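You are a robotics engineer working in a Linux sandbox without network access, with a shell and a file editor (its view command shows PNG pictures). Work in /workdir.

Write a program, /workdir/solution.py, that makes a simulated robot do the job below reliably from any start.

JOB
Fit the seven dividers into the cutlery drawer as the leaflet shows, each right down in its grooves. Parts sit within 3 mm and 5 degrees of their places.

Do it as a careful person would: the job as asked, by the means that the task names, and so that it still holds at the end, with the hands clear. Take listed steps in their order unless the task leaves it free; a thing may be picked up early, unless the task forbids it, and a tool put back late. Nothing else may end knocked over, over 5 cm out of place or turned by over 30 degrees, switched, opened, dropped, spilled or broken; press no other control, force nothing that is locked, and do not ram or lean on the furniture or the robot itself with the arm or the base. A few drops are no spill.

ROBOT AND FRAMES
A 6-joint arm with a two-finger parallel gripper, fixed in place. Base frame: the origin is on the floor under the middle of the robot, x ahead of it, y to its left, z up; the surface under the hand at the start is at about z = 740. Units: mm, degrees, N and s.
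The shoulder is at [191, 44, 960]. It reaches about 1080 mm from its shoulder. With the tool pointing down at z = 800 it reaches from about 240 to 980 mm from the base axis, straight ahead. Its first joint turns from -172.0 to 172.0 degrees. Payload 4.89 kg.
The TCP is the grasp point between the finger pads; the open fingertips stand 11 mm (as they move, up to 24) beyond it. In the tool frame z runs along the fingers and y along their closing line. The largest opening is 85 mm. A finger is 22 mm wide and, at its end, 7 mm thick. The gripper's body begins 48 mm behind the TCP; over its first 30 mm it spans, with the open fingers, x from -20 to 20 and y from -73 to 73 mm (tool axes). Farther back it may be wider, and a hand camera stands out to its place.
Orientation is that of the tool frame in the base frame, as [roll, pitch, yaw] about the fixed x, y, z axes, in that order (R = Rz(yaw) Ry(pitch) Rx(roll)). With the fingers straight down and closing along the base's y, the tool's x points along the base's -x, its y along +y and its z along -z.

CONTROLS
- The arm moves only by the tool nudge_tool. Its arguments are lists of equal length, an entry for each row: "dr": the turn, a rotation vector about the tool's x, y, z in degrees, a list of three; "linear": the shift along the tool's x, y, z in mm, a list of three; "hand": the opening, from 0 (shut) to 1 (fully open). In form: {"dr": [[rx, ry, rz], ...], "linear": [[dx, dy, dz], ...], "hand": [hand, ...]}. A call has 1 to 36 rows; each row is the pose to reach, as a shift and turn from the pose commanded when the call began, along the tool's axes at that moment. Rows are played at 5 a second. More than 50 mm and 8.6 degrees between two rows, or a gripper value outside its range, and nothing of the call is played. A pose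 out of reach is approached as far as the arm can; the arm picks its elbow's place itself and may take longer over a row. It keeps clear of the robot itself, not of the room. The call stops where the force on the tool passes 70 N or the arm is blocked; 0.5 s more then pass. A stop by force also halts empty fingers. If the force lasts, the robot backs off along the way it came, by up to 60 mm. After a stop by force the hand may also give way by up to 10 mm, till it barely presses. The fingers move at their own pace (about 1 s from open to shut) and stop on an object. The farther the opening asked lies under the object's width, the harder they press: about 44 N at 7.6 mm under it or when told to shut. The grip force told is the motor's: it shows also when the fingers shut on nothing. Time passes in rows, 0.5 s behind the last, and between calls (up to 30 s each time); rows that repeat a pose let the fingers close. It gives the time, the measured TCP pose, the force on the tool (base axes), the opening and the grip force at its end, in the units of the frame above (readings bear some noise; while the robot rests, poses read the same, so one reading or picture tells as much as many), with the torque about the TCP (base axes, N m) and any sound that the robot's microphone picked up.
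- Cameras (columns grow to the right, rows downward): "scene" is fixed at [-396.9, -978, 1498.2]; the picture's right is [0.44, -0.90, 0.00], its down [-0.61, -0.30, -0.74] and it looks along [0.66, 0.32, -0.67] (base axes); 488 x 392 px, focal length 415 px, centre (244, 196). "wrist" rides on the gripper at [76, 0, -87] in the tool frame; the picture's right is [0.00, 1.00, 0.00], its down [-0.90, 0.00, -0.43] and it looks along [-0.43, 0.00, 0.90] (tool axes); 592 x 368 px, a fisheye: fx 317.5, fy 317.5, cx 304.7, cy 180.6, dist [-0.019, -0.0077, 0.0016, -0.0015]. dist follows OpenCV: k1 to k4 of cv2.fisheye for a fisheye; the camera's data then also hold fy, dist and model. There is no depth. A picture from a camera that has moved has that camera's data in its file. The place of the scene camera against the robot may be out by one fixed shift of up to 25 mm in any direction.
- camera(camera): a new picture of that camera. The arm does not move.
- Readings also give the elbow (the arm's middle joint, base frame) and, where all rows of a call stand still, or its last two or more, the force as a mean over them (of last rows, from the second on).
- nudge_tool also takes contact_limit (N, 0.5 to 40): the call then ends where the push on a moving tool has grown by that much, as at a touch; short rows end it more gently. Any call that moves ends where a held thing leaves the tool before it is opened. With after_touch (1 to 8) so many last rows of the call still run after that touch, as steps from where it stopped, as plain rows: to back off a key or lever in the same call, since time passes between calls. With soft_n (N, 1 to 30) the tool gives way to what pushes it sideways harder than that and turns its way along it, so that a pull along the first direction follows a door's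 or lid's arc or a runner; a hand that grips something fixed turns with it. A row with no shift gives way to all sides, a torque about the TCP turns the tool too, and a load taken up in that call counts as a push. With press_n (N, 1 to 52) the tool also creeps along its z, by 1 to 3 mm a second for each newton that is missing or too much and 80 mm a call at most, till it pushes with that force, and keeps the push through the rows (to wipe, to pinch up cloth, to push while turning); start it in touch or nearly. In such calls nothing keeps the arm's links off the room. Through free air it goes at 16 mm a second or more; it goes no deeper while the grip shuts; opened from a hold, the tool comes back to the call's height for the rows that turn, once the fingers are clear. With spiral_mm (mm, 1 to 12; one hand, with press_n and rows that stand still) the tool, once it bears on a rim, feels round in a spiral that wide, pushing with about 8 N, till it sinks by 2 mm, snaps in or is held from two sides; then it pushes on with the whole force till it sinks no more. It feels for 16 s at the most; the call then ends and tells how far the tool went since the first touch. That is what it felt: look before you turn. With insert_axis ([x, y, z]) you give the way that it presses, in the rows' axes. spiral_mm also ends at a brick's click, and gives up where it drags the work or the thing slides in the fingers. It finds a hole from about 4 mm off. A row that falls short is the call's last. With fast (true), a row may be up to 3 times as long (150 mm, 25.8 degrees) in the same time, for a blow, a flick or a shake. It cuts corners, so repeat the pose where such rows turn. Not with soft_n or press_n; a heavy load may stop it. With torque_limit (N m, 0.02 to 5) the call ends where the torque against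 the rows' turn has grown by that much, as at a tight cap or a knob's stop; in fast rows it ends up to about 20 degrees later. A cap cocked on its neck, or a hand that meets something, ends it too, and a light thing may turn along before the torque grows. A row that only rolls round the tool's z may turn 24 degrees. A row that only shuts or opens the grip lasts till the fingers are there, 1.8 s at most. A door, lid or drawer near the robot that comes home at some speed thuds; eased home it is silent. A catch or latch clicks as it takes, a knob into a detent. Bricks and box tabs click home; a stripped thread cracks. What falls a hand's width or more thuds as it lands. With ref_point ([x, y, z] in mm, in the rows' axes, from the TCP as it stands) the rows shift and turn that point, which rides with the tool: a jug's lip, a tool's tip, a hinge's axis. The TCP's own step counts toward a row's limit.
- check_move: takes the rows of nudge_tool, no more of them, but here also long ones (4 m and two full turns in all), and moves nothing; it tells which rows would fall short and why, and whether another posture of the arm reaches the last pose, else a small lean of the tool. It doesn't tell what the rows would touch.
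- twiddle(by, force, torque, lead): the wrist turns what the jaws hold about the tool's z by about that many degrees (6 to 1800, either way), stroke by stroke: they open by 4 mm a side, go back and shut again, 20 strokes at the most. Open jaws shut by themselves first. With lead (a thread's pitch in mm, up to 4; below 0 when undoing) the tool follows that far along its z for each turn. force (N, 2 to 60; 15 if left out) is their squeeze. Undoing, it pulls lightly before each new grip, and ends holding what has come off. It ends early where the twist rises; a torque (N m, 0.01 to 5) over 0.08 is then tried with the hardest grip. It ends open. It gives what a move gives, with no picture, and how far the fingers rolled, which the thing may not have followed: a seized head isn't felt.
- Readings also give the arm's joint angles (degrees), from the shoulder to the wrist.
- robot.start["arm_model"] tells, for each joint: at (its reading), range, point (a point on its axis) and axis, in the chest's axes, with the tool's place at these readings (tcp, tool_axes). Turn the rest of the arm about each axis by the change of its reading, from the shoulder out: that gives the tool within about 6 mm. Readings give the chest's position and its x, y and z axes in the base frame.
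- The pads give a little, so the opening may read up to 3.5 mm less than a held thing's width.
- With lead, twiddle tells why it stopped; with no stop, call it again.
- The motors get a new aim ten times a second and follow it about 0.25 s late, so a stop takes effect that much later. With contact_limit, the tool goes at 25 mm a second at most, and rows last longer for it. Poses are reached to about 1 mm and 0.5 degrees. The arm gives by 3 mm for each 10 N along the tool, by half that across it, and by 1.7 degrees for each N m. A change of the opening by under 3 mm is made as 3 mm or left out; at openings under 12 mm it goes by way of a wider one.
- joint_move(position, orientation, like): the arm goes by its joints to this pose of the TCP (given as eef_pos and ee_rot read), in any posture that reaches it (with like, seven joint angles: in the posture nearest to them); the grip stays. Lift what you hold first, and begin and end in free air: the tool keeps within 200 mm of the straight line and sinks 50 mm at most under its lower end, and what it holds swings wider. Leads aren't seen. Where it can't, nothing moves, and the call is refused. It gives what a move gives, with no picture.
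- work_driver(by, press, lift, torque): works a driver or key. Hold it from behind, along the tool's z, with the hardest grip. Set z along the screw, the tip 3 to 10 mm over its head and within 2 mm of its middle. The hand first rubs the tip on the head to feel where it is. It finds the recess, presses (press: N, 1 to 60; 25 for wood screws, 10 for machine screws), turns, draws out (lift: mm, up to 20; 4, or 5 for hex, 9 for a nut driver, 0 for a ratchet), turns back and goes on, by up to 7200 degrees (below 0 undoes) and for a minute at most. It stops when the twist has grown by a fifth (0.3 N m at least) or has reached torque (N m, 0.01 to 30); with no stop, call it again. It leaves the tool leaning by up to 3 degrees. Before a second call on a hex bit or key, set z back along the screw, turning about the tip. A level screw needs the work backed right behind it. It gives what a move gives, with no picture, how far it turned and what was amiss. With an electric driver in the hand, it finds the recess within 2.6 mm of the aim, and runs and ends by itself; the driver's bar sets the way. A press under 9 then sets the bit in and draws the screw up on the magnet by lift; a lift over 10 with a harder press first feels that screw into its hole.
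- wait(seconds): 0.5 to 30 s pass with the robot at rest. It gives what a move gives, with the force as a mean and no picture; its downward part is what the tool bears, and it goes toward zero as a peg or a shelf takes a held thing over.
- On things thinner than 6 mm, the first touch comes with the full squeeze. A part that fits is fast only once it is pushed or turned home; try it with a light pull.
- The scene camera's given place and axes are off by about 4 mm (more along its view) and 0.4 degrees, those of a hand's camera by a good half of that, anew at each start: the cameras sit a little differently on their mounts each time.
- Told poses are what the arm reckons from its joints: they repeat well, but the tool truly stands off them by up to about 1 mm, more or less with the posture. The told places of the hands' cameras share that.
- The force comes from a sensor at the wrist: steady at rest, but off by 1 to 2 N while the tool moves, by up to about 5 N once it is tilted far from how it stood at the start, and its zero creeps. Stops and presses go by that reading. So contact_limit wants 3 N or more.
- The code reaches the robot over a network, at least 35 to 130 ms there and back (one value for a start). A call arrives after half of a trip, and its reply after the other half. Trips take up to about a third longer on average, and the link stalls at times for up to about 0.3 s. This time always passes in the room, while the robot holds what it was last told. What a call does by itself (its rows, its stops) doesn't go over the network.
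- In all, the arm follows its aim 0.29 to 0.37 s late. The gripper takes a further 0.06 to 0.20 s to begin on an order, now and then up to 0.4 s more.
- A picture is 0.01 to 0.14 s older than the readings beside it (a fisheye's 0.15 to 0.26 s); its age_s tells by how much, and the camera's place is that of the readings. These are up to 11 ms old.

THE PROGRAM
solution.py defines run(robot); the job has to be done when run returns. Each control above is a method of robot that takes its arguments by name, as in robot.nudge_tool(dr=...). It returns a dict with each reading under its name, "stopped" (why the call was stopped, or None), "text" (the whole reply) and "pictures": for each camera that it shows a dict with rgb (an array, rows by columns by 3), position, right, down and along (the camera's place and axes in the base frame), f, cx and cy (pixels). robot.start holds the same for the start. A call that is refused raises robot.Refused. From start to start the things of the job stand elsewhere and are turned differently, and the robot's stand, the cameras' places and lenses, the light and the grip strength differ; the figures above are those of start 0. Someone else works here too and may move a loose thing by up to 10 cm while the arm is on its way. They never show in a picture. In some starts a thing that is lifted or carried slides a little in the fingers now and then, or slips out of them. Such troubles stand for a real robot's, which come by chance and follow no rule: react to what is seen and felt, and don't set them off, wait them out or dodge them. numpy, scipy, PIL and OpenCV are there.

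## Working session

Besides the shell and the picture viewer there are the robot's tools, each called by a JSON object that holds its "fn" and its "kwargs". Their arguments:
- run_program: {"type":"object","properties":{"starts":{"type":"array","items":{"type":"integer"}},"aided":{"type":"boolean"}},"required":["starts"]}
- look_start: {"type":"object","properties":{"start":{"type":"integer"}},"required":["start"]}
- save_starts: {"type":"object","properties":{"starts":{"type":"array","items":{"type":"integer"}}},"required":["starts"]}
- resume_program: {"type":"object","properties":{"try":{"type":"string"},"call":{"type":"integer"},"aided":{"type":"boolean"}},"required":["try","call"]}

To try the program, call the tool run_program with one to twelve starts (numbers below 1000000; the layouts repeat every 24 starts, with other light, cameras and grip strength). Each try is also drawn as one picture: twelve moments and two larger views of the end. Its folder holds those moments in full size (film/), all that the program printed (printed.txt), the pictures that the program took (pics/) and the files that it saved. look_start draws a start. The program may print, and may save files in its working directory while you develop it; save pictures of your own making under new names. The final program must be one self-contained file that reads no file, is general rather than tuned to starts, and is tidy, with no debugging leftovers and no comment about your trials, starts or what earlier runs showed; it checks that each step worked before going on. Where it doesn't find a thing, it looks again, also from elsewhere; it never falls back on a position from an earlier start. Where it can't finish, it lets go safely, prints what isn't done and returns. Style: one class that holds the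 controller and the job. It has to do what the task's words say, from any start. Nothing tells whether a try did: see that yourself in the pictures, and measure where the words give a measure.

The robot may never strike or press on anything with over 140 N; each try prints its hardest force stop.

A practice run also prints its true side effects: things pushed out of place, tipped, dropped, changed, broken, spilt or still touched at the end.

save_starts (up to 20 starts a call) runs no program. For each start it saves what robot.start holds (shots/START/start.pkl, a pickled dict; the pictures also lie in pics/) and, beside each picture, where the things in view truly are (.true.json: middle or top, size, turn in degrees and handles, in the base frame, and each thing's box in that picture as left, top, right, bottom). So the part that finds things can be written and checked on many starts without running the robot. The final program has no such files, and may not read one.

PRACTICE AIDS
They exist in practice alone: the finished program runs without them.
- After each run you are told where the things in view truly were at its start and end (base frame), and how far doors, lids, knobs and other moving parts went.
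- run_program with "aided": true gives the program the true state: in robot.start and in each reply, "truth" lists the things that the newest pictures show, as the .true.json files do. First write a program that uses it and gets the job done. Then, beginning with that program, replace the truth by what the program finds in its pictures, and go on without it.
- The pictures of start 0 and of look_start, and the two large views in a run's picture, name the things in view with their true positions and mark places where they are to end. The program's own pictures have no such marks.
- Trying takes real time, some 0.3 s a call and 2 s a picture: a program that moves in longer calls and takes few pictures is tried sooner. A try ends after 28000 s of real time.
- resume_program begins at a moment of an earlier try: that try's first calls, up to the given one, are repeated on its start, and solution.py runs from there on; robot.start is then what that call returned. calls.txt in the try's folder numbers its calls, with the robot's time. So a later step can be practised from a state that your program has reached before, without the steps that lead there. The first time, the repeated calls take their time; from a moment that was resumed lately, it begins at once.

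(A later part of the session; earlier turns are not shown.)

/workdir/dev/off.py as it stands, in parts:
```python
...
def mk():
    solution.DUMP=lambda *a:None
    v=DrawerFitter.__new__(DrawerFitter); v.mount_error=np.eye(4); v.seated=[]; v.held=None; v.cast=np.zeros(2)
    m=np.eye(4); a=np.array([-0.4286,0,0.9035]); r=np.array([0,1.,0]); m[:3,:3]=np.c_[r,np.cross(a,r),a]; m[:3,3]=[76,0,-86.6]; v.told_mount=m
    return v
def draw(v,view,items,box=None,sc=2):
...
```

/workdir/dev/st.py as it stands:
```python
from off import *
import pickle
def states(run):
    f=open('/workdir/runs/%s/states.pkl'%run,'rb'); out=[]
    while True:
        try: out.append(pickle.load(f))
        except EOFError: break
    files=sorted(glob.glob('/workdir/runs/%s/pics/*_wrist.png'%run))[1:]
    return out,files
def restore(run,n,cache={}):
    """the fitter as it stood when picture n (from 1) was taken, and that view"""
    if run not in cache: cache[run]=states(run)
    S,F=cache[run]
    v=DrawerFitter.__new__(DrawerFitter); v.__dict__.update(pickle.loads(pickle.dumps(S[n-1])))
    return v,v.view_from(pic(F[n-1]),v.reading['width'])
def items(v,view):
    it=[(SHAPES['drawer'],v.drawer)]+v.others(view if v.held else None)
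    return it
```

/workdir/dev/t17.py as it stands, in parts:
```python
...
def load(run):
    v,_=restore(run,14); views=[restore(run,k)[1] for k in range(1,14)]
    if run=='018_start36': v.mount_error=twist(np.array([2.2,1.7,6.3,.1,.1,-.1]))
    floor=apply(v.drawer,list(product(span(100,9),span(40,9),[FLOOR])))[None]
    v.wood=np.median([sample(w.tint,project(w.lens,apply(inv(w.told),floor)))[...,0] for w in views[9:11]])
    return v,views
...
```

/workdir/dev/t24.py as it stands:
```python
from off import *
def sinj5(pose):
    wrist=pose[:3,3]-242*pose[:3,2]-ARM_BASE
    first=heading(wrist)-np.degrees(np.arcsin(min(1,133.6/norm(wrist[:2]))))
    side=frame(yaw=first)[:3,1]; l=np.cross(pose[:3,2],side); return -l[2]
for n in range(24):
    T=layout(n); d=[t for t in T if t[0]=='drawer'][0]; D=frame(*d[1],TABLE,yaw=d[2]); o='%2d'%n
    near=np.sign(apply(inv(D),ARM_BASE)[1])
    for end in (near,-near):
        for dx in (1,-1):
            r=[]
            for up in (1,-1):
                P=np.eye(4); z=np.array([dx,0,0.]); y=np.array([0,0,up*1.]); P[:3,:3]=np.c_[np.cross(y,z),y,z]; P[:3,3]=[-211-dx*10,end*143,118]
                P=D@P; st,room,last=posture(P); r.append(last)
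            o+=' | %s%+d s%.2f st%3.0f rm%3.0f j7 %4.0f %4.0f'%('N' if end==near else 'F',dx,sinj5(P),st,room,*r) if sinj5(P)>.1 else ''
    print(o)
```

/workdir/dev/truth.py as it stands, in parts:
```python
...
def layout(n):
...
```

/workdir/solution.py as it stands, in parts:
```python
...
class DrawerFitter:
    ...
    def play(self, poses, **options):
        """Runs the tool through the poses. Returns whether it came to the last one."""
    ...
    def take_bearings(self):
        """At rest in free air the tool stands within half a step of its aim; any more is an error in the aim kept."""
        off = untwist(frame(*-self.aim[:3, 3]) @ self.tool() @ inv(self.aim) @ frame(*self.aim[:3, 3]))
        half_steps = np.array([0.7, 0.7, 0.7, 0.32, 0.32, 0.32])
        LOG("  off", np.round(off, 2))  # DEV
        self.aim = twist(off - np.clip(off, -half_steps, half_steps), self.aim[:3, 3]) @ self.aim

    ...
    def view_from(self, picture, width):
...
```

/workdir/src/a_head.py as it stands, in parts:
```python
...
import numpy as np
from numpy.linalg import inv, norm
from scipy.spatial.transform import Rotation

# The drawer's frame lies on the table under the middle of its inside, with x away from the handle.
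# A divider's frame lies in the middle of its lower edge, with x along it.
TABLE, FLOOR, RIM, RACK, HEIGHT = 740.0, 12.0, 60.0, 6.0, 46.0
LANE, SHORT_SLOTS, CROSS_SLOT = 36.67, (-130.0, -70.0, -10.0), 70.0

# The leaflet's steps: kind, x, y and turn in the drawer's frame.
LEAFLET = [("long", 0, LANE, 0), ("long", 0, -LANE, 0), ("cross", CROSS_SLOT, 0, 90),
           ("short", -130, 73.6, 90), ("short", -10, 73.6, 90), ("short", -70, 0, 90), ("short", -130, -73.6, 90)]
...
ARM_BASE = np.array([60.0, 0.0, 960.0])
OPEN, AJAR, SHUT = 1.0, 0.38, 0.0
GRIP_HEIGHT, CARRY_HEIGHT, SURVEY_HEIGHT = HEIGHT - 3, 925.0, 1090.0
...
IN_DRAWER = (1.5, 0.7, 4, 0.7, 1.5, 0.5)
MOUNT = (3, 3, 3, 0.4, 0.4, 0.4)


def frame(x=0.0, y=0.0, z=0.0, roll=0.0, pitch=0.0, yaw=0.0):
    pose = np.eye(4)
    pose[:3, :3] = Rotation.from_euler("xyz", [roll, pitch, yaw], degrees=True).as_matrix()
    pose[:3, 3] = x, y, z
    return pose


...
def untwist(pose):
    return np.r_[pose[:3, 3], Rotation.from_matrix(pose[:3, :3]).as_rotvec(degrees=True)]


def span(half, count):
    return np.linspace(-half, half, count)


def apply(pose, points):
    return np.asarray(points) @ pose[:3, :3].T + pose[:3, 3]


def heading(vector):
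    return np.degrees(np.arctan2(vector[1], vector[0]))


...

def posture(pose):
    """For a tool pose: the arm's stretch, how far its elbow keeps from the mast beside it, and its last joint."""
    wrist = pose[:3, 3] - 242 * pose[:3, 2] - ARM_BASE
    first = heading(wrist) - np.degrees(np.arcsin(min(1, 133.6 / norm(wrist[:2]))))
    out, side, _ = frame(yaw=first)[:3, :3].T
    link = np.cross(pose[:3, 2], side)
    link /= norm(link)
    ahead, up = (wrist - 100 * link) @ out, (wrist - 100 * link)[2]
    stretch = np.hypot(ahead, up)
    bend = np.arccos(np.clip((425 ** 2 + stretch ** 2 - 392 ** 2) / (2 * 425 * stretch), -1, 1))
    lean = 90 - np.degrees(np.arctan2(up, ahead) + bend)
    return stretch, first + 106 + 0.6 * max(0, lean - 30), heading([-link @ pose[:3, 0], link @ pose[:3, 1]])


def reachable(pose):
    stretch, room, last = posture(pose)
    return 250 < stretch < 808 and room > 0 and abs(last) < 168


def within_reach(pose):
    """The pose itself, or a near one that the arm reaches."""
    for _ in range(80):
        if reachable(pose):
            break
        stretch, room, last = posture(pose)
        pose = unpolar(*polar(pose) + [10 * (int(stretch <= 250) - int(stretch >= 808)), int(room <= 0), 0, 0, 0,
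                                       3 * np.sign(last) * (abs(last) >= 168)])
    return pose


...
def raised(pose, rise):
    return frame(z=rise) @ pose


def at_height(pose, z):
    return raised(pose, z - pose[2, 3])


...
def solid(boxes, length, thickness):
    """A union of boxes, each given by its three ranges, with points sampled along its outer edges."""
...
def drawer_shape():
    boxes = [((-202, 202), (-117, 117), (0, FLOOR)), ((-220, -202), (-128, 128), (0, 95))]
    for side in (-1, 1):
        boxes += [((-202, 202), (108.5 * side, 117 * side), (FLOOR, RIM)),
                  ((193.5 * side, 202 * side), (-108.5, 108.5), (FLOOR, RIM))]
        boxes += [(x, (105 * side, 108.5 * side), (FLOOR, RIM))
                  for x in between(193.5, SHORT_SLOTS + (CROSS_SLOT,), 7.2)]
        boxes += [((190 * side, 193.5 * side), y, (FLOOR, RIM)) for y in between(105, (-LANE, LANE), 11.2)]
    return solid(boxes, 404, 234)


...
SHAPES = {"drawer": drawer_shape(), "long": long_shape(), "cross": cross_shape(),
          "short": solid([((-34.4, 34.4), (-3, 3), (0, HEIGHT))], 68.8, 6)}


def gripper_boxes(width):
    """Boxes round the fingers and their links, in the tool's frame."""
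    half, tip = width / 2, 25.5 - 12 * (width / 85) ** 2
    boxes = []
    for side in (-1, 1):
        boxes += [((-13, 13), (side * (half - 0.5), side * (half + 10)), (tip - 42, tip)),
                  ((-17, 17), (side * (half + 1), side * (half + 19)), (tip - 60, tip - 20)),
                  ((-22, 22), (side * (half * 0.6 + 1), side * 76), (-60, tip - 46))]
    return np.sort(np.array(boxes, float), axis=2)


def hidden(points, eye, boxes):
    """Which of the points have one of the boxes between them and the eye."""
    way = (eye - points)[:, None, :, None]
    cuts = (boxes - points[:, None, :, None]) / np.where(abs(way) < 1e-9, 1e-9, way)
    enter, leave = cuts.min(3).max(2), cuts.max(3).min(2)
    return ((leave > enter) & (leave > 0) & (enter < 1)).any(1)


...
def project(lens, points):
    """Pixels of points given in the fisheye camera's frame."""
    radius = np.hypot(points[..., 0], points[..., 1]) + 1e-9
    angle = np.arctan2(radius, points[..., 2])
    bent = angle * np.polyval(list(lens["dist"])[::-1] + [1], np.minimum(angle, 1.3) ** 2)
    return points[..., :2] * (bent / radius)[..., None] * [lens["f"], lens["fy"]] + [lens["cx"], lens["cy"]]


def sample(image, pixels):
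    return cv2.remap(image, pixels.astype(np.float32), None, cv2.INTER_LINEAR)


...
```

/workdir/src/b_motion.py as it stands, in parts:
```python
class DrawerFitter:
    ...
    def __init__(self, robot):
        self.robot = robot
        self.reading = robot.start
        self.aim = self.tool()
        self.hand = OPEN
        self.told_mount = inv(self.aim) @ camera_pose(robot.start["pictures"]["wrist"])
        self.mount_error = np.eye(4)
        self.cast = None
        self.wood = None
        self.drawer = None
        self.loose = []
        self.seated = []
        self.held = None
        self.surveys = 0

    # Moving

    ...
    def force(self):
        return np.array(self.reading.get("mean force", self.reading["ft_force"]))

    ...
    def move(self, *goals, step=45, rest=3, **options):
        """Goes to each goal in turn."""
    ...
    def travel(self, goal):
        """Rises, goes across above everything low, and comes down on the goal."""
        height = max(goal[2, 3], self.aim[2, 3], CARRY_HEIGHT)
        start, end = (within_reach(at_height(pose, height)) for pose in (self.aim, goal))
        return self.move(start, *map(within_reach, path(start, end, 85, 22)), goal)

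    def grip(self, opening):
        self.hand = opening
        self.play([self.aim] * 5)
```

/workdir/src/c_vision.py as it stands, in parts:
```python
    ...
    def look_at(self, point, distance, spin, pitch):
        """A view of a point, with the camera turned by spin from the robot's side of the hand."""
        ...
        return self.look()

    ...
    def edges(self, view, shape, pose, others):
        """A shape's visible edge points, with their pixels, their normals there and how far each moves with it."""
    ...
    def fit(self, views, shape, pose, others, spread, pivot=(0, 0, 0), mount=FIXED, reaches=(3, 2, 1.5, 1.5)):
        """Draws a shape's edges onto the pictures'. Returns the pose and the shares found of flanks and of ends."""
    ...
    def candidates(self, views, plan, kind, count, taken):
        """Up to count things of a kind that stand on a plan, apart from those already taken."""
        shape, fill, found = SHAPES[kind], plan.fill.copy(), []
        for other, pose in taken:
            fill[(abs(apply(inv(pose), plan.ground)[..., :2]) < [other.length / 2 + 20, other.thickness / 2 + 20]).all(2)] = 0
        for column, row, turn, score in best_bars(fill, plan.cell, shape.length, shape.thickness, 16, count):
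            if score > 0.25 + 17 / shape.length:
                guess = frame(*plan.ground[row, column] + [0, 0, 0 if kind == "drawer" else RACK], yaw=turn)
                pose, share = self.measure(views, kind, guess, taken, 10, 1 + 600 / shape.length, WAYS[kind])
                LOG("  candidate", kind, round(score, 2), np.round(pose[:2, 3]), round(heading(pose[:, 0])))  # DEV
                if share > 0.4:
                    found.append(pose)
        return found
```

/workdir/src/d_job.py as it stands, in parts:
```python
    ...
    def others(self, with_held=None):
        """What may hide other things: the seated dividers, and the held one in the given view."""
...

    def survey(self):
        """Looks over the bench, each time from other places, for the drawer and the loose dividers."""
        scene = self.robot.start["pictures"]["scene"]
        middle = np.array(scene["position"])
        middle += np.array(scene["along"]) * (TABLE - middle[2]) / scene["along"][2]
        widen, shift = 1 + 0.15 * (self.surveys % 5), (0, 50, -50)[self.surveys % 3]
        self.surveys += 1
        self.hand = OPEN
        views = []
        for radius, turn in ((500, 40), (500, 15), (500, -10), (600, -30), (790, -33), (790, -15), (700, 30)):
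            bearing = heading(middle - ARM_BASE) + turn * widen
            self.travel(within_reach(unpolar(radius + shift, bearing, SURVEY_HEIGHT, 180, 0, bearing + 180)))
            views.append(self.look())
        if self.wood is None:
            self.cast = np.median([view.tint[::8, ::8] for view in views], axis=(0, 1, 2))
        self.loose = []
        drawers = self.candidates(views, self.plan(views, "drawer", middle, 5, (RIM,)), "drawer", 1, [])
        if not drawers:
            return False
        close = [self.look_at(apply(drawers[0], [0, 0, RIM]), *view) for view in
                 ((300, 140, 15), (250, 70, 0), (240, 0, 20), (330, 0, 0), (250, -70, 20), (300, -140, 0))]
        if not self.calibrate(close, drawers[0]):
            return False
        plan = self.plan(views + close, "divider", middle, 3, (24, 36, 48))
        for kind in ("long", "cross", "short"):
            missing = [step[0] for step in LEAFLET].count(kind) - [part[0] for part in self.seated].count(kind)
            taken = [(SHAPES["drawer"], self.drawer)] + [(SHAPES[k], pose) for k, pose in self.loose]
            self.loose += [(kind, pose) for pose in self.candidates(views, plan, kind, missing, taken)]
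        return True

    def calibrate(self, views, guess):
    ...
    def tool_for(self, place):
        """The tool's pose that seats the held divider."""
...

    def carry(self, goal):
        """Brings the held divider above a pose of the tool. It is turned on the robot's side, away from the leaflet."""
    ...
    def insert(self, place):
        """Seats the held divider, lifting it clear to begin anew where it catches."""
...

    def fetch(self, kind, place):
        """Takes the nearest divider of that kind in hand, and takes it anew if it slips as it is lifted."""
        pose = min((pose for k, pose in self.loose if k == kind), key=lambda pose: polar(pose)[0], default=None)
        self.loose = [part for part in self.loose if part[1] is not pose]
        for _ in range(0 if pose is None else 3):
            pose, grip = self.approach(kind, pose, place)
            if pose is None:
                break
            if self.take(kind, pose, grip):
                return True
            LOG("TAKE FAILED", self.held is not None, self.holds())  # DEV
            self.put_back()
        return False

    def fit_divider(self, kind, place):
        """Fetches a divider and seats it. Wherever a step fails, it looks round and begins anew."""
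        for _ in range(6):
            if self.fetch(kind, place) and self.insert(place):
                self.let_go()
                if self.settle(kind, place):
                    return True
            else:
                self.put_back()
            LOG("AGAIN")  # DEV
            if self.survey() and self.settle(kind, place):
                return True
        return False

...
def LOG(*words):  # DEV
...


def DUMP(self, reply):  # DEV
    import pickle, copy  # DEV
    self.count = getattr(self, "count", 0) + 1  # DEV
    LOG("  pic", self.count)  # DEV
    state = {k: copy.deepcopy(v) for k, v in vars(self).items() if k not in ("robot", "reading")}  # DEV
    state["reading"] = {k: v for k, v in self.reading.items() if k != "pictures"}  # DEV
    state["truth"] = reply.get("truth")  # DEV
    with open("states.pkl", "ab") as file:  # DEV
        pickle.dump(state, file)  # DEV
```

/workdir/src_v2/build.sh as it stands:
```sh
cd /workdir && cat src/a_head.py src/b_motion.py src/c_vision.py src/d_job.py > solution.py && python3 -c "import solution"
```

View /tmp/a.png

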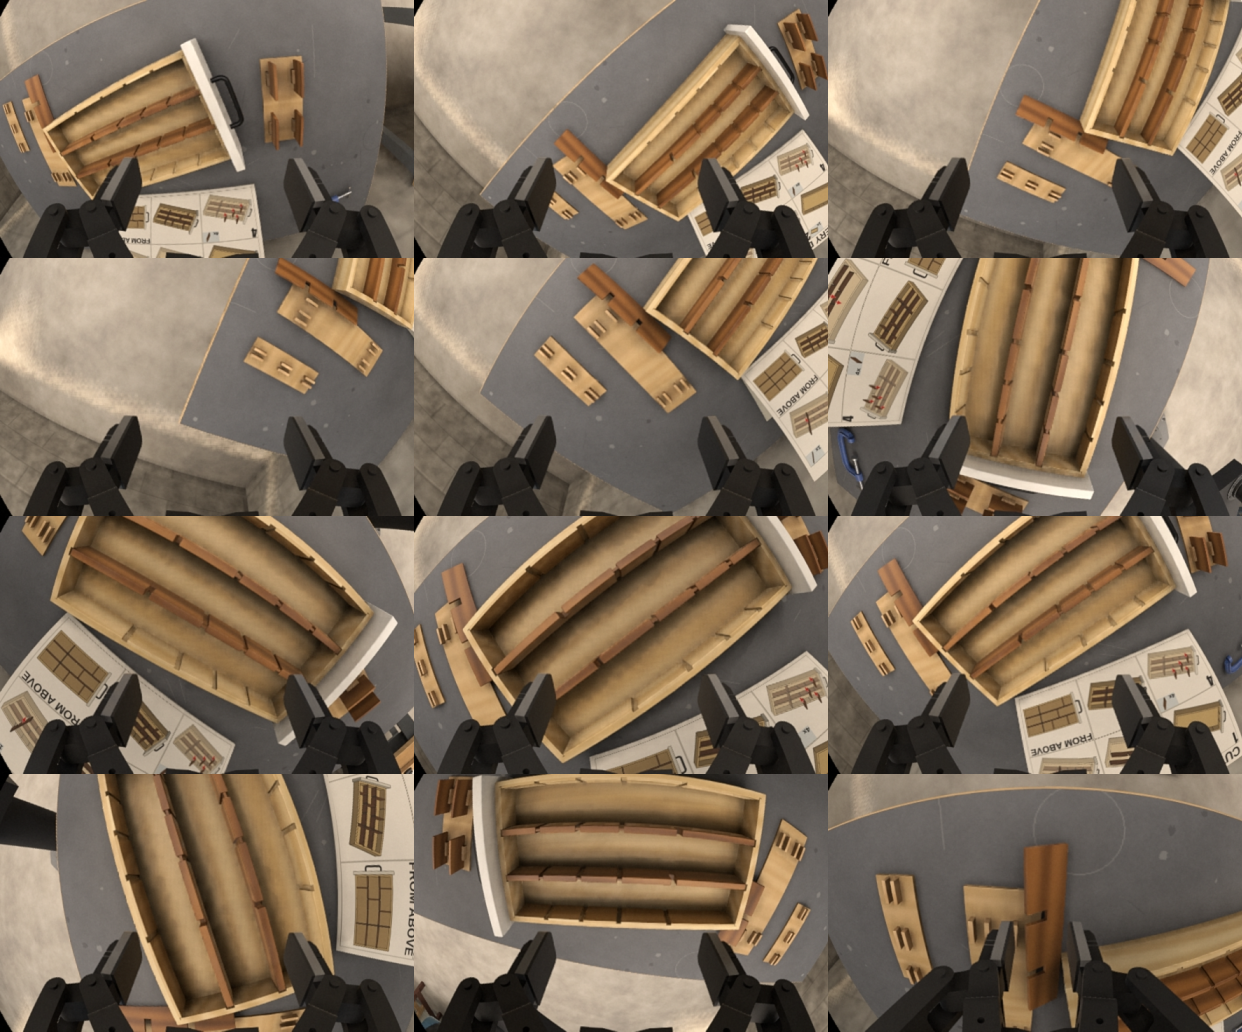

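```bash
cd /workdir && cp -r src src_v3 && python3 - <<'E'
import re
a=open('src/a_head.py').read()
a=a.replace('''from numpy.linalg import inv, norm
''','''from numpy.linalg import inv, norm
from scipy.ndimage import map_coordinates
''')
a=a.replace('''MOUNT = (3, 3, 3, 0.4, 0.4, 0.4)
''','''FALLEN = (5, 5, 5, 8, 8, 8)
MOUNT = (3, 3, 3, 0.4, 0.4, 0.4)
''')
a=a.replace('''    boxes = [((-202, 202), (-117, 117), (0, FLOOR)), ((-220, -202), (-128, 128), (0, 95))]
    for side in (-1, 1):
        boxes += [((-202, 202), (108.5 * side, 117 * side), (FLOOR, RIM)),
                  ((193.5 * side, 202 * side), (-108.5, 108.5), (FLOOR, RIM))]
        boxes +=''','''    boxes = list(CARCASS)
    for side in (-1, 1):
        boxes +=''')
a=a.replace('''
# The leaflet's steps''','''CARCASS = np.array([((-202, 202), (-117, 117), (0, FLOOR)), ((-220, -202), (-128, 128), (0, PANEL))]
                   + [((-202, 202), y, (FLOOR, RIM)) for y in ((-117, -108.5), (108.5, 117))]
                   + [(x, (-108.5, 108.5), (FLOOR, RIM)) for x in ((-202, -193.5), (193.5, 202))])

# The leaflet's steps''')
a=a.replace("TABLE, FLOOR, RIM, RACK, HEIGHT = 740.0, 12.0, 60.0, 6.0, 46.0","TABLE, FLOOR, RIM, PANEL, RACK, HEIGHT = 740.0, 12.0, 60.0, 95.0, 6.0, 46.0")
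a+='''

def best_plate(fill, cell, shape):
    """Pose and score of the divider that a grid of cells fills best while it is empty round its edges."""
    half, random = shape.length / 2, np.random.default_rng(0)
    along = span(half - 4, int(half / 9) + 2)
    inside = list(product(along, span(shape.thickness / 2 - 1, 2), span(HEIGHT / 2 - 4, 3)))
    ring = [(x, 0, z) for x, z in [*product(along, span(HEIGHT / 2 + 7, 2)), *product(span(half + 7, 2), span(15, 3))]]
    weights = np.r_[np.ones(len(inside)) / len(inside), -0.5 * np.ones(len(ring)) / len(ring)]
    chance = fill.ravel().astype(float) ** 6 + 1e-12
    middles = np.unravel_index(random.choice(fill.size, 8000, p=chance / chance.sum()), fill.shape)
    tries = np.c_[cell * np.transpose(middles), random.uniform(-1, 1, (8000, 3)) * [90, 15, 180]]
    for spread in np.geomspace(12, 0.4, 30):
        turns = Rotation.from_euler("xyz", tries[:, 3:], degrees=True).as_matrix()
        points = turns @ np.transpose(inside + ring) + tries[:, :3, None]
        scores = map_coordinates(fill, points.transpose(1, 0, 2) / cell, order=1) @ weights
        best = tries[np.argsort(-scores)[:100]]
        steps = random.normal(size=(1500, 6)) * spread * [1, 1, 1, 2, 50 / half, 50 / half]
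        tries = np.r_[best, np.repeat(best, 15, 0) + steps * (random.random((1500, 6)) < 0.5)]
    return frame(*best[0]), scores.max()
'''
open('src/a_head.py','w').write(a)
c=open('src/c_vision.py').read()
c+='''
    def stray(self, views, kind, middle, radius, cell):
        """The middle, in any attitude, of a divider whose colour no known one explains, and how well it matches."""
        corner = apply(inv(self.drawer), middle) * [1, 1, 0] - [radius, radius, cell]
        size = np.array([2 * radius, 2 * radius, PANEL + HEIGHT + 4 * cell]) // cell
        points = (np.moveaxis(np.indices(size.astype(int)), 0, 3) * cell + corner).astype(np.float32)
        total = weights = 0
        for view in views:
            relative = inv(view.told @ self.mount_error) @ self.drawer
            colour, clear = self.colour(view, "divider")
            for shape, pose in self.standing():
                outline = project(view.lens, apply(relative @ inv(self.drawer) @ pose, shape.skin))
                cv2.fillConvexPoly(clear, cv2.convexHull(outline.astype(np.int32)), 0)
            pixels = project(view.lens, apply(relative, points)).reshape(len(points), -1, 2)
            weight = sample(cv2.erode(clear, np.ones((5, 5))), pixels).reshape(points.shape[:3])
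            near = (abs(points) < [350, 250, PANEL]).all(3) & (weight > 0)
            weight[near] *= ~hidden(points[near], inv(relative)[:3, 3], CARCASS)
            total = total + weight * sample(colour, pixels).reshape(weight.shape)
            weights = weights + weight
        pose, score = best_plate(total / (weights + 0.7), cell, SHAPES[kind])
        return self.drawer @ frame(*corner) @ pose, score
'''
open('src/c_vision.py','w').write(c)
d=open('src/d_job.py').read()
d=d.replace('''    def survey(self):''','''    def standing(self):
        return self.others() + [(SHAPES[kind], pose) for kind, pose in self.loose]

    def survey(self):''')
open('src/d_job.py','w').write(d)
E
sh src/build.sh; grep -n "AGAIN\|=====" runs/017_start31/log.txt | head; cat > dev/t25.py <<'E'
from st import *
# coarse stray search on a survey: RUN first_pic kind
def case(run,first,kind,drop=True):
    views=[restore(run,k)[1] for k in range(first,first+13)]
    v,_=restore(run,first+13)
    if drop and kind=='cross': v.loose=[p for p in v.loose if p[0]!=kind]
    t=time.time()
    pose,score=v.stray(views,kind,v.drawer[:3,3],600,7)
    print(run,kind,len(v.loose),len(v.seated),np.round(pose[:3,3]),np.round(Rotation.from_matrix(pose[:3,:3]).as_euler('xyz',degrees=True)),round(score,2),'%.1fs'%(time.time()-t))
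    t=time.time()
    pose,score=v.stray(views,kind,pose[:3,3],SHAPES[kind].length/2+40,3)
    print('   ',np.round(pose[:3,3]),np.round(Rotation.from_matrix(pose[:3,:3]).as_euler('xyz',degrees=True)),round(score,2),'%.1fs'%(time.time()-t))
    return v,views,pose
if __name__=='__main__':
    case('021_start129',31,'cross')
    case('021_start131',61,'short')
    for r in ('021_start126','021_start127','021_start128','020_start115'):
        for k in ('short','cross'): case(r,1,k,False)
E
cd dev && python3 t25.py
```

```text
32:===== long 0 36.67 51.3
61:===== long 0 -36.67 110.6
91:===== cross 70.0 0 170.4
120:===== short -130 73.6 226.1
150:===== short -10 73.6 281.2
021_start129 cross 4 2 [  23. -786.  753.] [ 43.   0. -47.] 0.69 2.5s
    [  24. -786.  753.] [ 51.   0. -47.] 0.75 4.6s
021_start131 short 0 6 [ 541. -506.  741.] [-90.  11.  -9.] 0.74 2.2s
    [ 541. -506.  743.] [95.  0. -8.] 0.84 1.3s
021_start126 short 6 0 [  42. -781.  762.] [ 15.  -0. 139.] 0.63 2.4s
    [  44. -778.  766.] [  9.   0. 141.] 0.69 1.2s
021_start126 cross 6 0 [  93. -831.  762.] [ 18.  -0. 136.] 0.62 2.5s
    [ 123. -858.  766.] [ 11.  -0. 136.] 0.68 4.0s
021_start127 short 6 0 [  18. -616.  761.] [-22.   0. -45.] 0.63 2.2s
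    [  16. -619.  762.] [ -5.  -0. 135.] 0.7 0.9s
021_start127 cross 6 0 [  68. -669.  759.] [ 28.  -0. 135.] 0.62 2.2s
    [  65. -669.  765.] [ -6.   0. 134.] 0.66 3.4sTraceback (most recent call last):
  File "/workdir/dev/t25.py", line 18, in <module>
    for k in ('short','cross'): case(r,1,k,False)
                                ~~~~^^^^^^^^^^^^^
  File "/workdir/dev/t25.py", line 8, in case
    pose,score=v.stray(views,kind,v.drawer[:3,3],600,7)
                                  ~~~~~~~~^^^^^^
TypeError: 'NoneType' object is not subscriptable
```

```bash
cd /workdir && python3 -c "
import json
for f in ('scene','wrist'):
    d=json.load(open(f'shots/0/pics/000_{f}.true.json'))
    for t in d['things']: print(t)
"; cat > dev/t26.py <<'E'
from st import *
ims=[]
for k in (38,42,43,40):
    v,view=restore('021_start129',k); v2,_=restore('021_start129',44); v.mount_error=v2.mount_error
    H=solid([((-256,-246),(-66,66),(48,58))],10,10)
    im=draw(v,view,[(H,v2.drawer)],sc=2)
    u=project(view.lens,apply(inv(view.told)@v2.drawer,[-240,0,50]))*2
    x,y=np.clip(u.astype(int),200,[1184-200,736-200]); ims.append(im[y-200:y+200,x-200:x+200])
cv2.imwrite('/tmp/a.png',np.hstack(ims))
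E
cd dev; python3 t26.py
```

```text
{'name': 'cutlery drawer', 'centre': [372.0, -602.0, 787.0], 'size': [456.0, 256.0, 95.0], 'yaw': -131.0, 'tilt': 0, 'foot_top_z': [740.0, 835.0], 'handles': [[517.0, -436.0, 800.0]], 'box': [176, 114, 328, 263]}
{'name': 'long divider', 'centre': [167.0, -813.0, 769.0], 'size': [385.0, 10.0, 46.0], 'yaw': -46.0, 'tilt': 0, 'foot_top_z': [746.0, 792.0], 'box': [203, 234, 371, 293]}
{'name': 'long divider', 'centre': [132.0, -846.0, 769.0], 'size': [385.0, 10.0, 46.0], 'yaw': -46.0, 'tilt': 0, 'foot_top_z': [746.0, 792.0], 'box': [209, 249, 382, 312]}
{'name': 'cross divider', 'centre': [57.0, -966.0, 769.0], 'size': [6.0, 214.0, 46.0], 'yaw': -168.0, 'tilt': 0, 'foot_top_z': [746.0, 792.0], 'box': [288, 312, 406, 352]}
{'name': 'short divider', 'centre': [551.0, -285.0, 769.0], 'size': [6.0, 69.0, 46.0], 'yaw': -115.0, 'tilt': 0, 'foot_top_z': [746.0, 792.0], 'box': [170, 110, 190, 130]}
{'name': 'short divider', 'centre': [650.0, -331.0, 769.0], 'size': [6.0, 69.0, 46.0], 'yaw': -115.0, 'tilt': 0, 'foot_top_z': [746.0, 792.0], 'box': [199, 100, 217, 118]}
{'name': 'short divider', 'centre': [528.0, -333.0, 769.0], 'size': [6.0, 69.0, 46.0], 'yaw': -115.0, 'tilt': 0, 'foot_top_z': [746.0, 792.0], 'box': [179, 117, 199, 132]}
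{'name': 'short divider', 'centre': [627.0, -380.0, 769.0], 'size': [6.0, 69.0, 46.0], 'yaw': -115.0, 'tilt': 0, 'foot_top_z': [746.0, 792.0], 'box': [209, 106, 227, 125]}
{'name': 'divider rack', 'centre': [589.0, -332.0, 749.0], 'size': [90.0, 190.0, 18.0], 'yaw': -115.0, 'tilt': 0, 'foot_top_z': [740.0, 758.0], 'box': [168, 113, 231, 137]}
{'name': 'cutlery drawer', 'centre': [372.0, -602.0, 787.0], 'size': [456.0, 256.0, 95.0], 'yaw': -131.0, 'tilt': 0, 'foot_top_z': [740.0, 835.0], 'handles': [[517.0, -436.0, 800.0]], 'box': [-7, -60, 285, 301]}
{'name': 'long divider', 'centre': [167.0, -813.0, 769.0], 'size': [385.0, 10.0, 46.0], 'yaw': -46.0, 'tilt': 0, 'foot_top_z': [746.0, 792.0], 'box': [-32, -85, 81, 139]}
{'name': 'long divider', 'centre': [132.0, -846.0, 769.0], 'size': [385.0, 10.0, 46.0], 'yaw': -46.0, 'tilt': 0, 'foot_top_z': [746.0, 792.0], 'box': [-38, -99, 73, 123]}
{'name': 'cross divider', 'centre': [57.0, -966.0, 769.0], 'size': [6.0, 214.0, 46.0], 'yaw': -168.0, 'tilt': 0, 'foot_top_z': [746.0, 792.0]}
{'name': 'short divider', 'centre': [551.0, -285.0, 769.0], 'size': [6.0, 69.0, 46.0], 'yaw': -115.0, 'tilt': 0, 'foot_top_z': [746.0, 792.0], 'box': [329, 250, 360, 303]}
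{'name': 'short divider', 'centre': [650.0, -331.0, 769.0], 'size': [6.0, 69.0, 46.0], 'yaw': -115.0, 'tilt': 0, 'foot_top_z': [746.0, 792.0], 'box': [299, 297, 322, 341]}
{'name': 'short divider', 'centre': [528.0, -333.0, 769.0], 'size': [6.0, 69.0, 46.0], 'yaw': -115.0, 'tilt': 0, 'foot_top_z': [746.0, 792.0], 'box': [296, 237, 323, 292]}
{'name': 'short divider', 'centre': [627.0, -380.0, 769.0], 'size': [6.0, 69.0, 46.0], 'yaw': -115.0, 'tilt': 0, 'foot_top_z': [746.0, 792.0], 'box': [267, 288, 290, 334]}
{'name': 'divider rack', 'centre': [589.0, -332.0, 749.0], 'size': [90.0, 190.0, 18.0], 'yaw': -115.0, 'tilt': 0, 'foot_top_z': [740.0, 758.0], 'box': [260, 226, 366, 322]}
```

View /tmp/a.png

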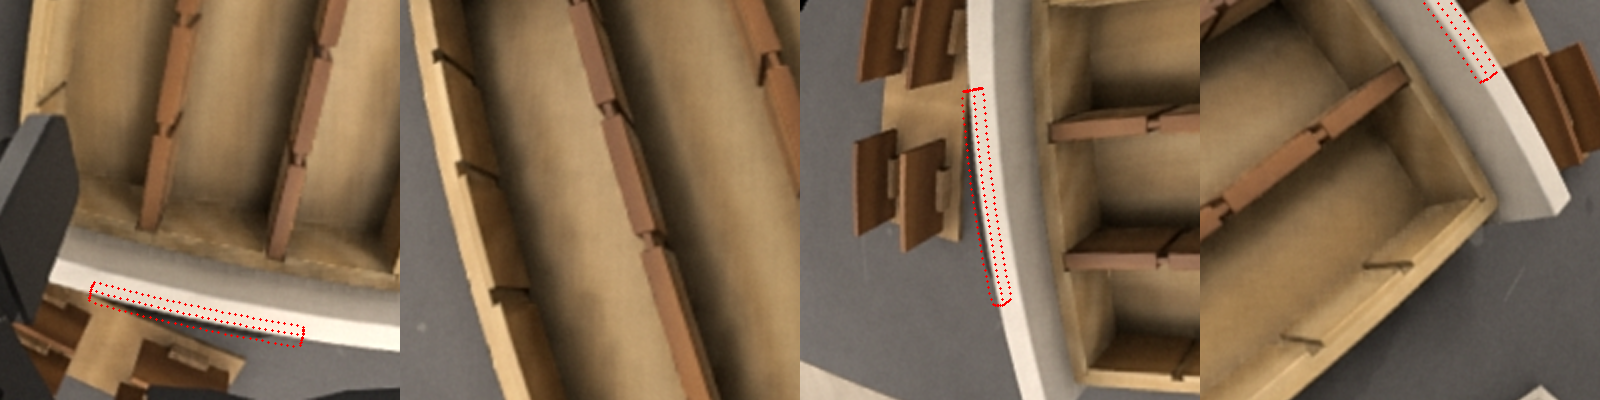

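```bash
cd /workdir && python3 - <<'E'
a=open('src/a_head.py').read()
a=a.replace('''    link /= norm(link)
    ahead, up =''','''    free = norm(link) > 0.4 and (link / norm(link))[2] < 0.7
    link /= norm(link)
    ahead, up =''') if False else a
a=a.replace('''def gripper_boxes(width):
    """Boxes round the fingers and their links, in the tool's frame."""
    half, tip = width / 2, 25.5 - 12 * (width / 85) ** 2
''','''def fingertip(width):
    """How far the fingertips stand beyond the TCP at an opening."""
    return 25.5 - 12 * (width / 85) ** 2


def gripper_boxes(width):
    """Boxes round the fingers and their links, in the tool's frame."""
    half, tip = width / 2, fingertip(width)
''')
a=a.replace('''          "short": solid([((-34.4, 34.4), (-3, 3), (0, HEIGHT))], 68.8, 6)}
''','''          "short": solid([((-34.4, 34.4), (-3, 3), (0, HEIGHT))], 68.8, 6)}
HANDLE = solid([((-254, -220), (-60, 60), (53, 67))], 34, 120)
HAND_CAMERA = np.array([((20, 100), (-25, 25), (-130, -70))])
''')
a=a.replace('''def posture(pose):
    """For a tool pose: the arm's stretch, how far its elbow keeps from the mast beside it, and its last joint."""
''','''def posture(pose):
    """For a tool pose: the arm's stretch, how far its elbow keeps from the mast beside it, and its last joint."""
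''')
open('src/a_head.py','w').write(a)

d=open('src/d_job.py').read()
d=d.replace('''        plan = self.plan(views + close, "divider", middle, 3, (24, 36, 48))
        for kind in ("long", "cross", "short"):
            missing = [step[0] for step in LEAFLET].count(kind) - [part[0] for part in self.seated].count(kind)
            taken = [(SHAPES["drawer"], self.drawer)] + [(SHAPES[k], pose) for k, pose in self.loose]
            self.loose += [(kind, pose) for pose in self.candidates(views, plan, kind, missing, taken)]
        return True
''','''        self.views = views + close
        plan = self.plan(self.views, "divider", middle, 3, (24, 36, 48))
        for kind in ("long", "cross", "short"):
            taken = [(SHAPES["drawer"], self.drawer)] + [(SHAPES[k], pose) for k, pose in self.loose]
            self.loose += [(kind, pose) for pose in self.candidates(views, plan, kind, self.missing(kind), taken)]
        return True

    def missing(self, kind):
        """How many dividers of a kind are neither seated nor known to stand ready."""
        return sum(step[0] == kind for step in LEAFLET) - sum(part[0] == kind for part in self.seated + self.loose)

    def locate(self, kind, point):
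        """The pose, in any attitude, of a divider near a point, if one is seen there."""
        self.hand, shape = OPEN, SHAPES[kind]
        views = [self.look_at(point, 300, *view) for view in
                 ((140, 0), (70, 20), (0, 25), (0, -12), (-70, 20), (-140, 0))]
        return self.locate_in(views, kind, point)

    def locate_in(self, views, kind, point):
        shape = SHAPES[kind]
        middle, score = self.stray(views, kind, point, shape.length / 2 + 40, 3)
        others, pivot = self.standing() + [(SHAPES["drawer"], self.drawer)], np.array([0, 0, HEIGHT / 2])
        pose, _ = self.fit(views, shape, middle @ frame(*-pivot), others, FALLEN, pivot, reaches=(5, 4, 3, 2, 2))
        ways = [pose @ frame(*pivot, roll=roll, yaw=yaw) @ frame(*-pivot) for roll, yaw in product((0, 180), repeat=2)]
        fits = [self.fit(views, shape, way, others, FALLEN, pivot, reaches=(1.5, 1.5)) for way in ways]
        pose, shares = max(fits, key=lambda fit: fit[1][1] + 0.003 * fit[0][2, 2])
        LOG("  located", kind, round(score, 2), np.round([f[1] for f in fits], 3).tolist(), np.round(apply(pose, pivot), 1), np.round(Rotation.from_matrix(pose[:3, :3]).as_euler("xyz", degrees=True), 1), "coarse", np.round(middle[:3, 3]), np.round(Rotation.from_matrix(middle[:3, :3]).as_euler("xyz", degrees=True)))  # DEV
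        return pose if score > 0.3 and shares.max() > 0.4 else None
''')
d=d.replace('''    def fetch(self, kind, place):''','''    # Standing up a fallen divider

    def perch(self):
        """A spot near an end of the drawer's front panel that the level hand reaches, and the way along it to that end.

        The hand points along the spot's y, and somewhat towards the robot, so that its wrist keeps off the table.
        """
        near = np.sign(apply(inv(self.drawer), ARM_BASE)[1])
        for side, way in product((near, -near), (1, -1)):
            spot = self.drawer @ frame(-211, 117 * side, PANEL, yaw=90 * way)
            tool = spot @ frame(28 * side * way, 0, HEIGHT / 2, roll=-90)
            if reachable(tool) and reachable(at_height(tool, CARRY_HEIGHT)):
                return spot, side * way
        return None, None

    def pinches(self, kind, flat, places, goal):
        """Ways to take a lying divider by its long edges and bring it to a goal, those with most room first."""
        shape, ways = SHAPES[kind], []
        roll, pitch, yaw = Rotation.from_matrix(flat[:3, :3]).as_euler("xyz", degrees=True)
        level = frame(*flat[:3, 3], np.clip(roll, -12, 12), pitch, yaw)
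        things = self.standing() + [(SHAPES["drawer"], self.drawer), (HANDLE, self.drawer)]
        points = np.vstack([apply(pose, thing.points) for thing, pose in things])
        for along, way in product(places, (0, 180)):
            tool = level @ frame(along, pitch=np.clip(pitch, -20, 20) - pitch) @ frame(roll=180, yaw=way)
            corners = apply(inv(tool) @ flat, list(product([along], span(HEIGHT / 2, 2), span(shape.thickness / 2, 2))))
            opening = np.ptp(corners[:, 1]) + 8
            tool = tool @ frame(z=corners[1::2, 2].max() - fingertip(opening))
            boxes = np.vstack([gripper_boxes(opening), HAND_CAMERA])
            in_way = hidden(apply(inv(tool @ frame(z=5)), points), np.array([0, 0, 1e5]), boxes).sum()
            if all(map(reachable, (tool, tool @ frame(z=-60), goal @ inv(level) @ tool))):
                cost = in_way + abs(along) / 30 + abs(posture(tool)[2]) / 200
                ways.append((cost, tool, opening, level))
        LOG("  pinches", np.round(sorted(way[0] for way in ways), 1))  # DEV
        return [way[1:] for way in sorted(ways, key=lambda way: way[0])]

    def pinch(self, tool, opening):
        """Feels its way down beside a lying divider, past the tool pose at its upper face, and grips it."""
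        self.hand = opening / 85
        if not self.travel(tool @ frame(z=-70)):
            return False
        if self.move(tool @ frame(z=-8), step=5, rest=0, contact_limit=5):
            self.move(tool @ frame(z=16), step=2, contact_limit=4)
        depth = (inv(tool) @ self.tool())[2, 3]
        LOG("  pinch depth", round(depth, 1), self.force())  # DEV
        if depth > 1:
            self.grip(SHUT)
            LOG("  pinched", self.reading["width"], round((inv(tool) @ self.tool())[2, 3], 1), self.force())  # DEV
            if self.reading["width"] > 2:
                return True
            self.grip(opening / 85)
        self.move(tool @ frame(z=-70), step=12)
        return False

    def set_down(self, tool):
        """Lowers what is pinched till it bears, lets go and draws the fingers off."""
        if self.move(raised(tool, 25), step=20):
            self.move(raised(tool, -8), step=2, contact_limit=4)
        LOG("  set down", np.round(untwist(inv(tool) @ self.tool()), 1), self.reading["width"], self.force())  # DEV
        self.grip(0.7)
        self.move(self.aim @ frame(z=-45), step=9)

    def recover(self, kind):
        """Finds a divider that has fallen, lays it on the front panel, grips it anew and stands it up there."""
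        shape, (spot, out) = SHAPES[kind], self.perch()
        point = self.stray(self.views, kind, self.drawer[:3, 3], 600, 7)[0][:3, 3]
        LOG("RECOVER", kind, np.round(point), np.round(apply(inv(self.drawer), point)))  # DEV
        for _ in range(6):
            pose = self.locate(kind, point)
            if pose is not None and pose[2, 2] > 0.98:
                self.loose.append((kind, pose))
                return
            if pose is None or spot is None:
                return
            # The lying divider's middle, with z out of its upper face and y towards its top edge.
            flat = pose @ frame(z=HEIGHT / 2, roll=90, yaw=180 * (pose[2, 1] > 0))
            goal, places = spot @ frame(-47 * out, 0, shape.thickness / 2), span(min(shape.length / 2 - 12, 100), 9)
            if norm(untwist(inv(goal) @ flat)) < 25:
                goal, places = spot @ frame(z=HEIGHT / 2, roll=90), [28 * out]
            point = flat[:3, 3]
            for tool, opening, level in self.pinches(kind, flat, places, goal)[:6]:
                if self.pinch(tool, opening):
                    self.held = SimpleNamespace(kind=kind, pose=inv(self.tool()) @ level)
                    end = goal @ inv(self.held.pose)
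                    if self.move(self.aim @ frame(z=-60), step=5, contact_limit=10) and self.carry(end):
                        point = goal[:3, 3]
                    else:
                        end = level @ inv(self.held.pose)
                    self.set_down(end)
                    self.held = None
                    break

    def fetch(self, kind, place):''')
d=d.replace('''        for _ in range(6):
            if self.fetch(kind, place) and self.insert(place):''','''        for _ in range(6):
            if self.missing(kind):
                self.recover(kind)
            if self.fetch(kind, place) and self.insert(place):''')
open('src/d_job.py','w').write(d)
b=open('src/b_motion.py').read()
b=b.replace("        self.surveys = 0\n","        self.surveys = 0\n        self.views = []\n")
open('src/b_motion.py','w').write(b)
c=open('src/c_vision.py').read()
c=c.replace("if share > 0.4:\n                    found","if share > 0.55:\n                    found")
open('src/c_vision.py','w').write(c)
d=open('src/d_job.py').read()
d=d.replace('''if k not in ("robot", "reading")}''','''if k not in ("robot", "reading", "views")}''')
open('src/d_job.py','w').write(d)
a=open('src/a_head.py').read()
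old=a[a.index('def posture(pose):'):a.index('def within_reach')]
new='''def posture(pose):
    """For a tool pose: the arm's stretch, how far its elbow keeps from the mast beside it, and its last joint."""
    wrist = pose[:3, 3] - 242 * pose[:3, 2] - ARM_BASE
    first = heading(wrist) - np.degrees(np.arcsin(min(1, 133.6 / norm(wrist[:2]))))
    out, side, _ = frame(yaw=first)[:3, :3].T
    link = np.cross(pose[:3, 2], side)
    link /= norm(link)
    ahead, up = (wrist - 100 * link) @ out, (wrist - 100 * link)[2]
    stretch = np.hypot(ahead, up)
    bend = np.arccos(np.clip((425 ** 2 + stretch ** 2 - 392 ** 2) / (2 * 425 * stretch), -1, 1))
    lean = 90 - np.degrees(np.arctan2(up, ahead) + bend)
    return stretch, first + 106 + 0.6 * max(0, lean - 30), heading([-link @ pose[:3, 0], link @ pose[:3, 1]])


def reachable(pose):
    """A level hand has to point somewhat towards the robot, or its wrist would hang down to the table."""
    stretch, room, last = posture(pose)
    wrist = (pose[:3, 3] - 242 * pose[:3, 2] - ARM_BASE)[:2]
    hanging = pose[2, 2] > -0.5 and pose[:2, 2] @ wrist > -0.35 * norm(wrist)
    return 250 < stretch < 808 and room > 0 and abs(last) < 168 and not hanging


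'''
a=a.replace(old,new)
open('src/a_head.py','w').write(a)
E
sh src/build.sh; cat > dev/t27.py <<'E'
from off import *
exec(open('t24.py').read().split('for n in')[0])
for n in range(24):
    T=layout(n); d=[t for t in T if t[0]=='drawer'][0]; v=mk(); v.drawer=frame(*d[1],TABLE,yaw=d[2])
    spot,out=v.perch()
    if spot is None: print(n,None); continue
    tool=spot@frame(28*out,0,23,roll=-90)
    print(n,np.round(apply(inv(v.drawer),spot[:3,3])),np.round((inv(v.drawer)@tool)[:3,2]),np.round(posture(tool)),round(sinj5(tool),2),'near',np.sign(apply(inv(v.drawer),ARM_BASE)[1]))
E
cd dev; python3 t27.py
```

```text
0 [-211. -117.   95.] [-1.  0.  0.] [558.  29.  90.] 0.72 near -1.0
1 [-211. -117.   95.] [-1.  0.  0.] [596.  19.  90.] 0.84 near -1.0
2 [-211. -117.   95.] [1. 0. 0.] [546.  84.  90.] 0.38 near -1.0
3 [-211. -117.   95.] [-1.  0.  0.] [644.  36.  90.] 0.76 near -1.0
4 [-211.  117.   95.] [1. 0. 0.] [765.  14.  90.] 0.94 near 1.0
5 [-211. -117.   95.] [-1.  0.  0.] [542.  31.  90.] 0.69 near -1.0
6 [-211. -117.   95.] [-1.  0.  0.] [528.  14.  90.] 0.88 near -1.0
7 [-211. -117.   95.] [-1.  0.  0.] [379.   9.  90.] 0.8 near -1.0
8 [-211. -117.   95.] [1. 0. 0.] [657.  87.  90.] 0.27 near -1.0
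9 [-211. -117.   95.] [-1.  0.  0.] [623.  23.  90.] 0.87 near -1.0
10 [-211.  117.   95.] [1. 0. 0.] [798.  26.  90.] 0.87 near 1.0
11 [-211. -117.   95.] [-1.  0.  0.] [582.  23.  90.] 0.78 near -1.0
12 [-211. -117.   95.] [-1.  0.  0.] [482.  28.  90.] 0.63 near -1.0
13 [-211. -117.   95.] [1. 0. 0.] [600.  82.  90.] 0.37 near -1.0
14 [-211. -117.   95.] [-1.  0.  0.] [489.  12.  90.] 0.76 near -1.0
15 [-211. -117.   95.] [-1.  0.  0.] [590.  27.  90.] 0.71 near -1.0
16 [-211. -117.   95.] [-1.  0.  0.] [551.  21.  90.] 0.69 near -1.0
17 [-211. -117.   95.] [-1.  0.  0.] [486.  18.  90.] 0.81 near -1.0
18 None
19 [-211. -117.   95.] [-1.  0.  0.] [559.  58.  90.] 0.82 near -1.0
20 [-211. -117.   95.] [-1.  0.  0.] [532.  25.  90.] 0.68 near -1.0
21 [-211. -117.   95.] [1. 0. 0.] [561.  86.  90.] 0.39 near -1.0
22 [-211. -117.   95.] [-1.  0.  0.] [595.  25.  90.] 0.76 near -1.0
23 [-211. -117.   95.] [-1.  0.  0.] [441.  12.  90.] 0.83 near -1.0
```

```bash
cd /workdir && python3 - <<'E'
a=open('src/a_head.py').read()
old=a[a.index('def posture(pose):'):a.index('def within_reach')]
new='''def posture(pose):
    """For a tool pose: the arm's stretch, how far its elbow keeps from the mast beside it, its last joint,
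    and how much the tool points back along the arm."""
    wrist = pose[:3, 3] - 242 * pose[:3, 2] - ARM_BASE
    first = heading(wrist) - np.degrees(np.arcsin(min(1, 133.6 / norm(wrist[:2]))))
    out, side, _ = frame(yaw=first)[:3, :3].T
    link = np.cross(pose[:3, 2], side)
    link /= norm(link)
    ahead, up = (wrist - 100 * link) @ out, (wrist - 100 * link)[2]
    stretch = np.hypot(ahead, up)
    bend = np.arccos(np.clip((425 ** 2 + stretch ** 2 - 392 ** 2) / (2 * 425 * stretch), -1, 1))
    lean = 90 - np.degrees(np.arctan2(up, ahead) + bend)
    last = heading([-link @ pose[:3, 0], link @ pose[:3, 1]])
    return stretch, first + 106 + 0.6 * max(0, lean - 30), last, -out @ pose[:3, 2]


def reachable(pose):
    stretch, room, last, _ = posture(pose)
    return 250 < stretch < 808 and room > 0 and abs(last) < 168


'''
a=a.replace(old,new).replace("        stretch, room, last = posture(pose)","        stretch, room, last, _ = posture(pose)")
open('src/a_head.py','w').write(a)
d=open('src/d_job.py').read()
old=d[d.index('    def perch(self):'):d.index('    def pinches')]
new='''    def perch(self):
        """A spot on the drawer's front or back where the level hand can stand a divider, and the way to its free end.

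        The hand points along the spot's y, and back along the arm, which keeps the wrist up off the table.
        """
        near = np.sign(apply(inv(self.drawer), ARM_BASE)[1])
        for (x, y, z), way in product(((-211, 117, PANEL), (196, 106, RIM)), (1, -1)):
            spot = self.drawer @ frame(x, y * near, z, yaw=90 * way)
            tool = spot @ frame(28 * near * way, 0, HEIGHT / 2, roll=-90)
            if posture(tool)[3] > 0.45 and reachable(tool) and reachable(at_height(tool, CARRY_HEIGHT)):
                return spot, near * way
        return None, None

'''
d=d.replace(old,new)
open('src/d_job.py','w').write(d)
E
cat > dev/dropper.py <<'E'


class Dropper(DrawerFitter):  # DEV
    """drops each divider once, at a random moment of the carry"""
    def insert(self, place):
        n = len(self.seated)
        if n in getattr(self, "dropped", ()) or n not in STEPS:
            return super().insert(place)
        self.dropped = getattr(self, "dropped", ()) + (n,)
        rng = np.random.default_rng(int(abs(self.drawer[0, 3]) * 1000) + n)
        rows = []
        real = self.play
        self.play = lambda poses, **o: rows.extend(poses) or True
        self.carry(self.tool_for(place))
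        del self.play
        k = rng.integers(2, len(rows))
        LOG("DROP at", k, "of", len(rows))
        self.play(rows[:k - 2]) if k > 2 else None
        rest = rows[k - 2:k + 2]
        r = np.round([untwist(inv(self.aim) @ pose) for pose in rest], 1)
        self.reading = self.robot.nudge_tool(dr=r[:, 3:].tolist(), linear=r[:, :3].tolist(), hand=[0, 0.16, 0.16, 0.16][-len(r):])
        self.aim = self.tool()
        self.grip(0.16)
        return False

    def look(self):
        self.take_bearings()
        reply = self.robot.camera(camera="wrist")
        DUMP(self, reply)
        self.truth = reply.get("truth")
        return self.view_from(reply["pictures"]["wrist"], self.reading["width"])

    def locate_in(self, views, kind, point):
        pose = super().locate_in(views, kind, point)
        things = [t for t in (self.truth or []) if t["name"].startswith(kind)]
        if things:
            t = min(things, key=lambda t: norm(np.array(t["centre"]) - point))
            LOG("  truth", t["centre"], t["yaw"], t["tilt"], t["foot_top_z"], "in drawer frame", np.round(apply(inv(self.drawer), t["centre"])))
        return pose


STEPS = range(7)


def run(robot):
    Dropper(robot).run()
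E
sh src/build.sh; (cd dev; python3 t27.py | awk '{print $1,$2,$3,$4,$5,$6}' | grep -v "211. -117.*\[-1"); cat dev/dropper.py >> solution.py
```

```text
4 [-211. 117. 95.] [1. 0.
10 [-211. 117. 95.] [1. 0.
18 [196. 106. 60.] [1. 0.
```

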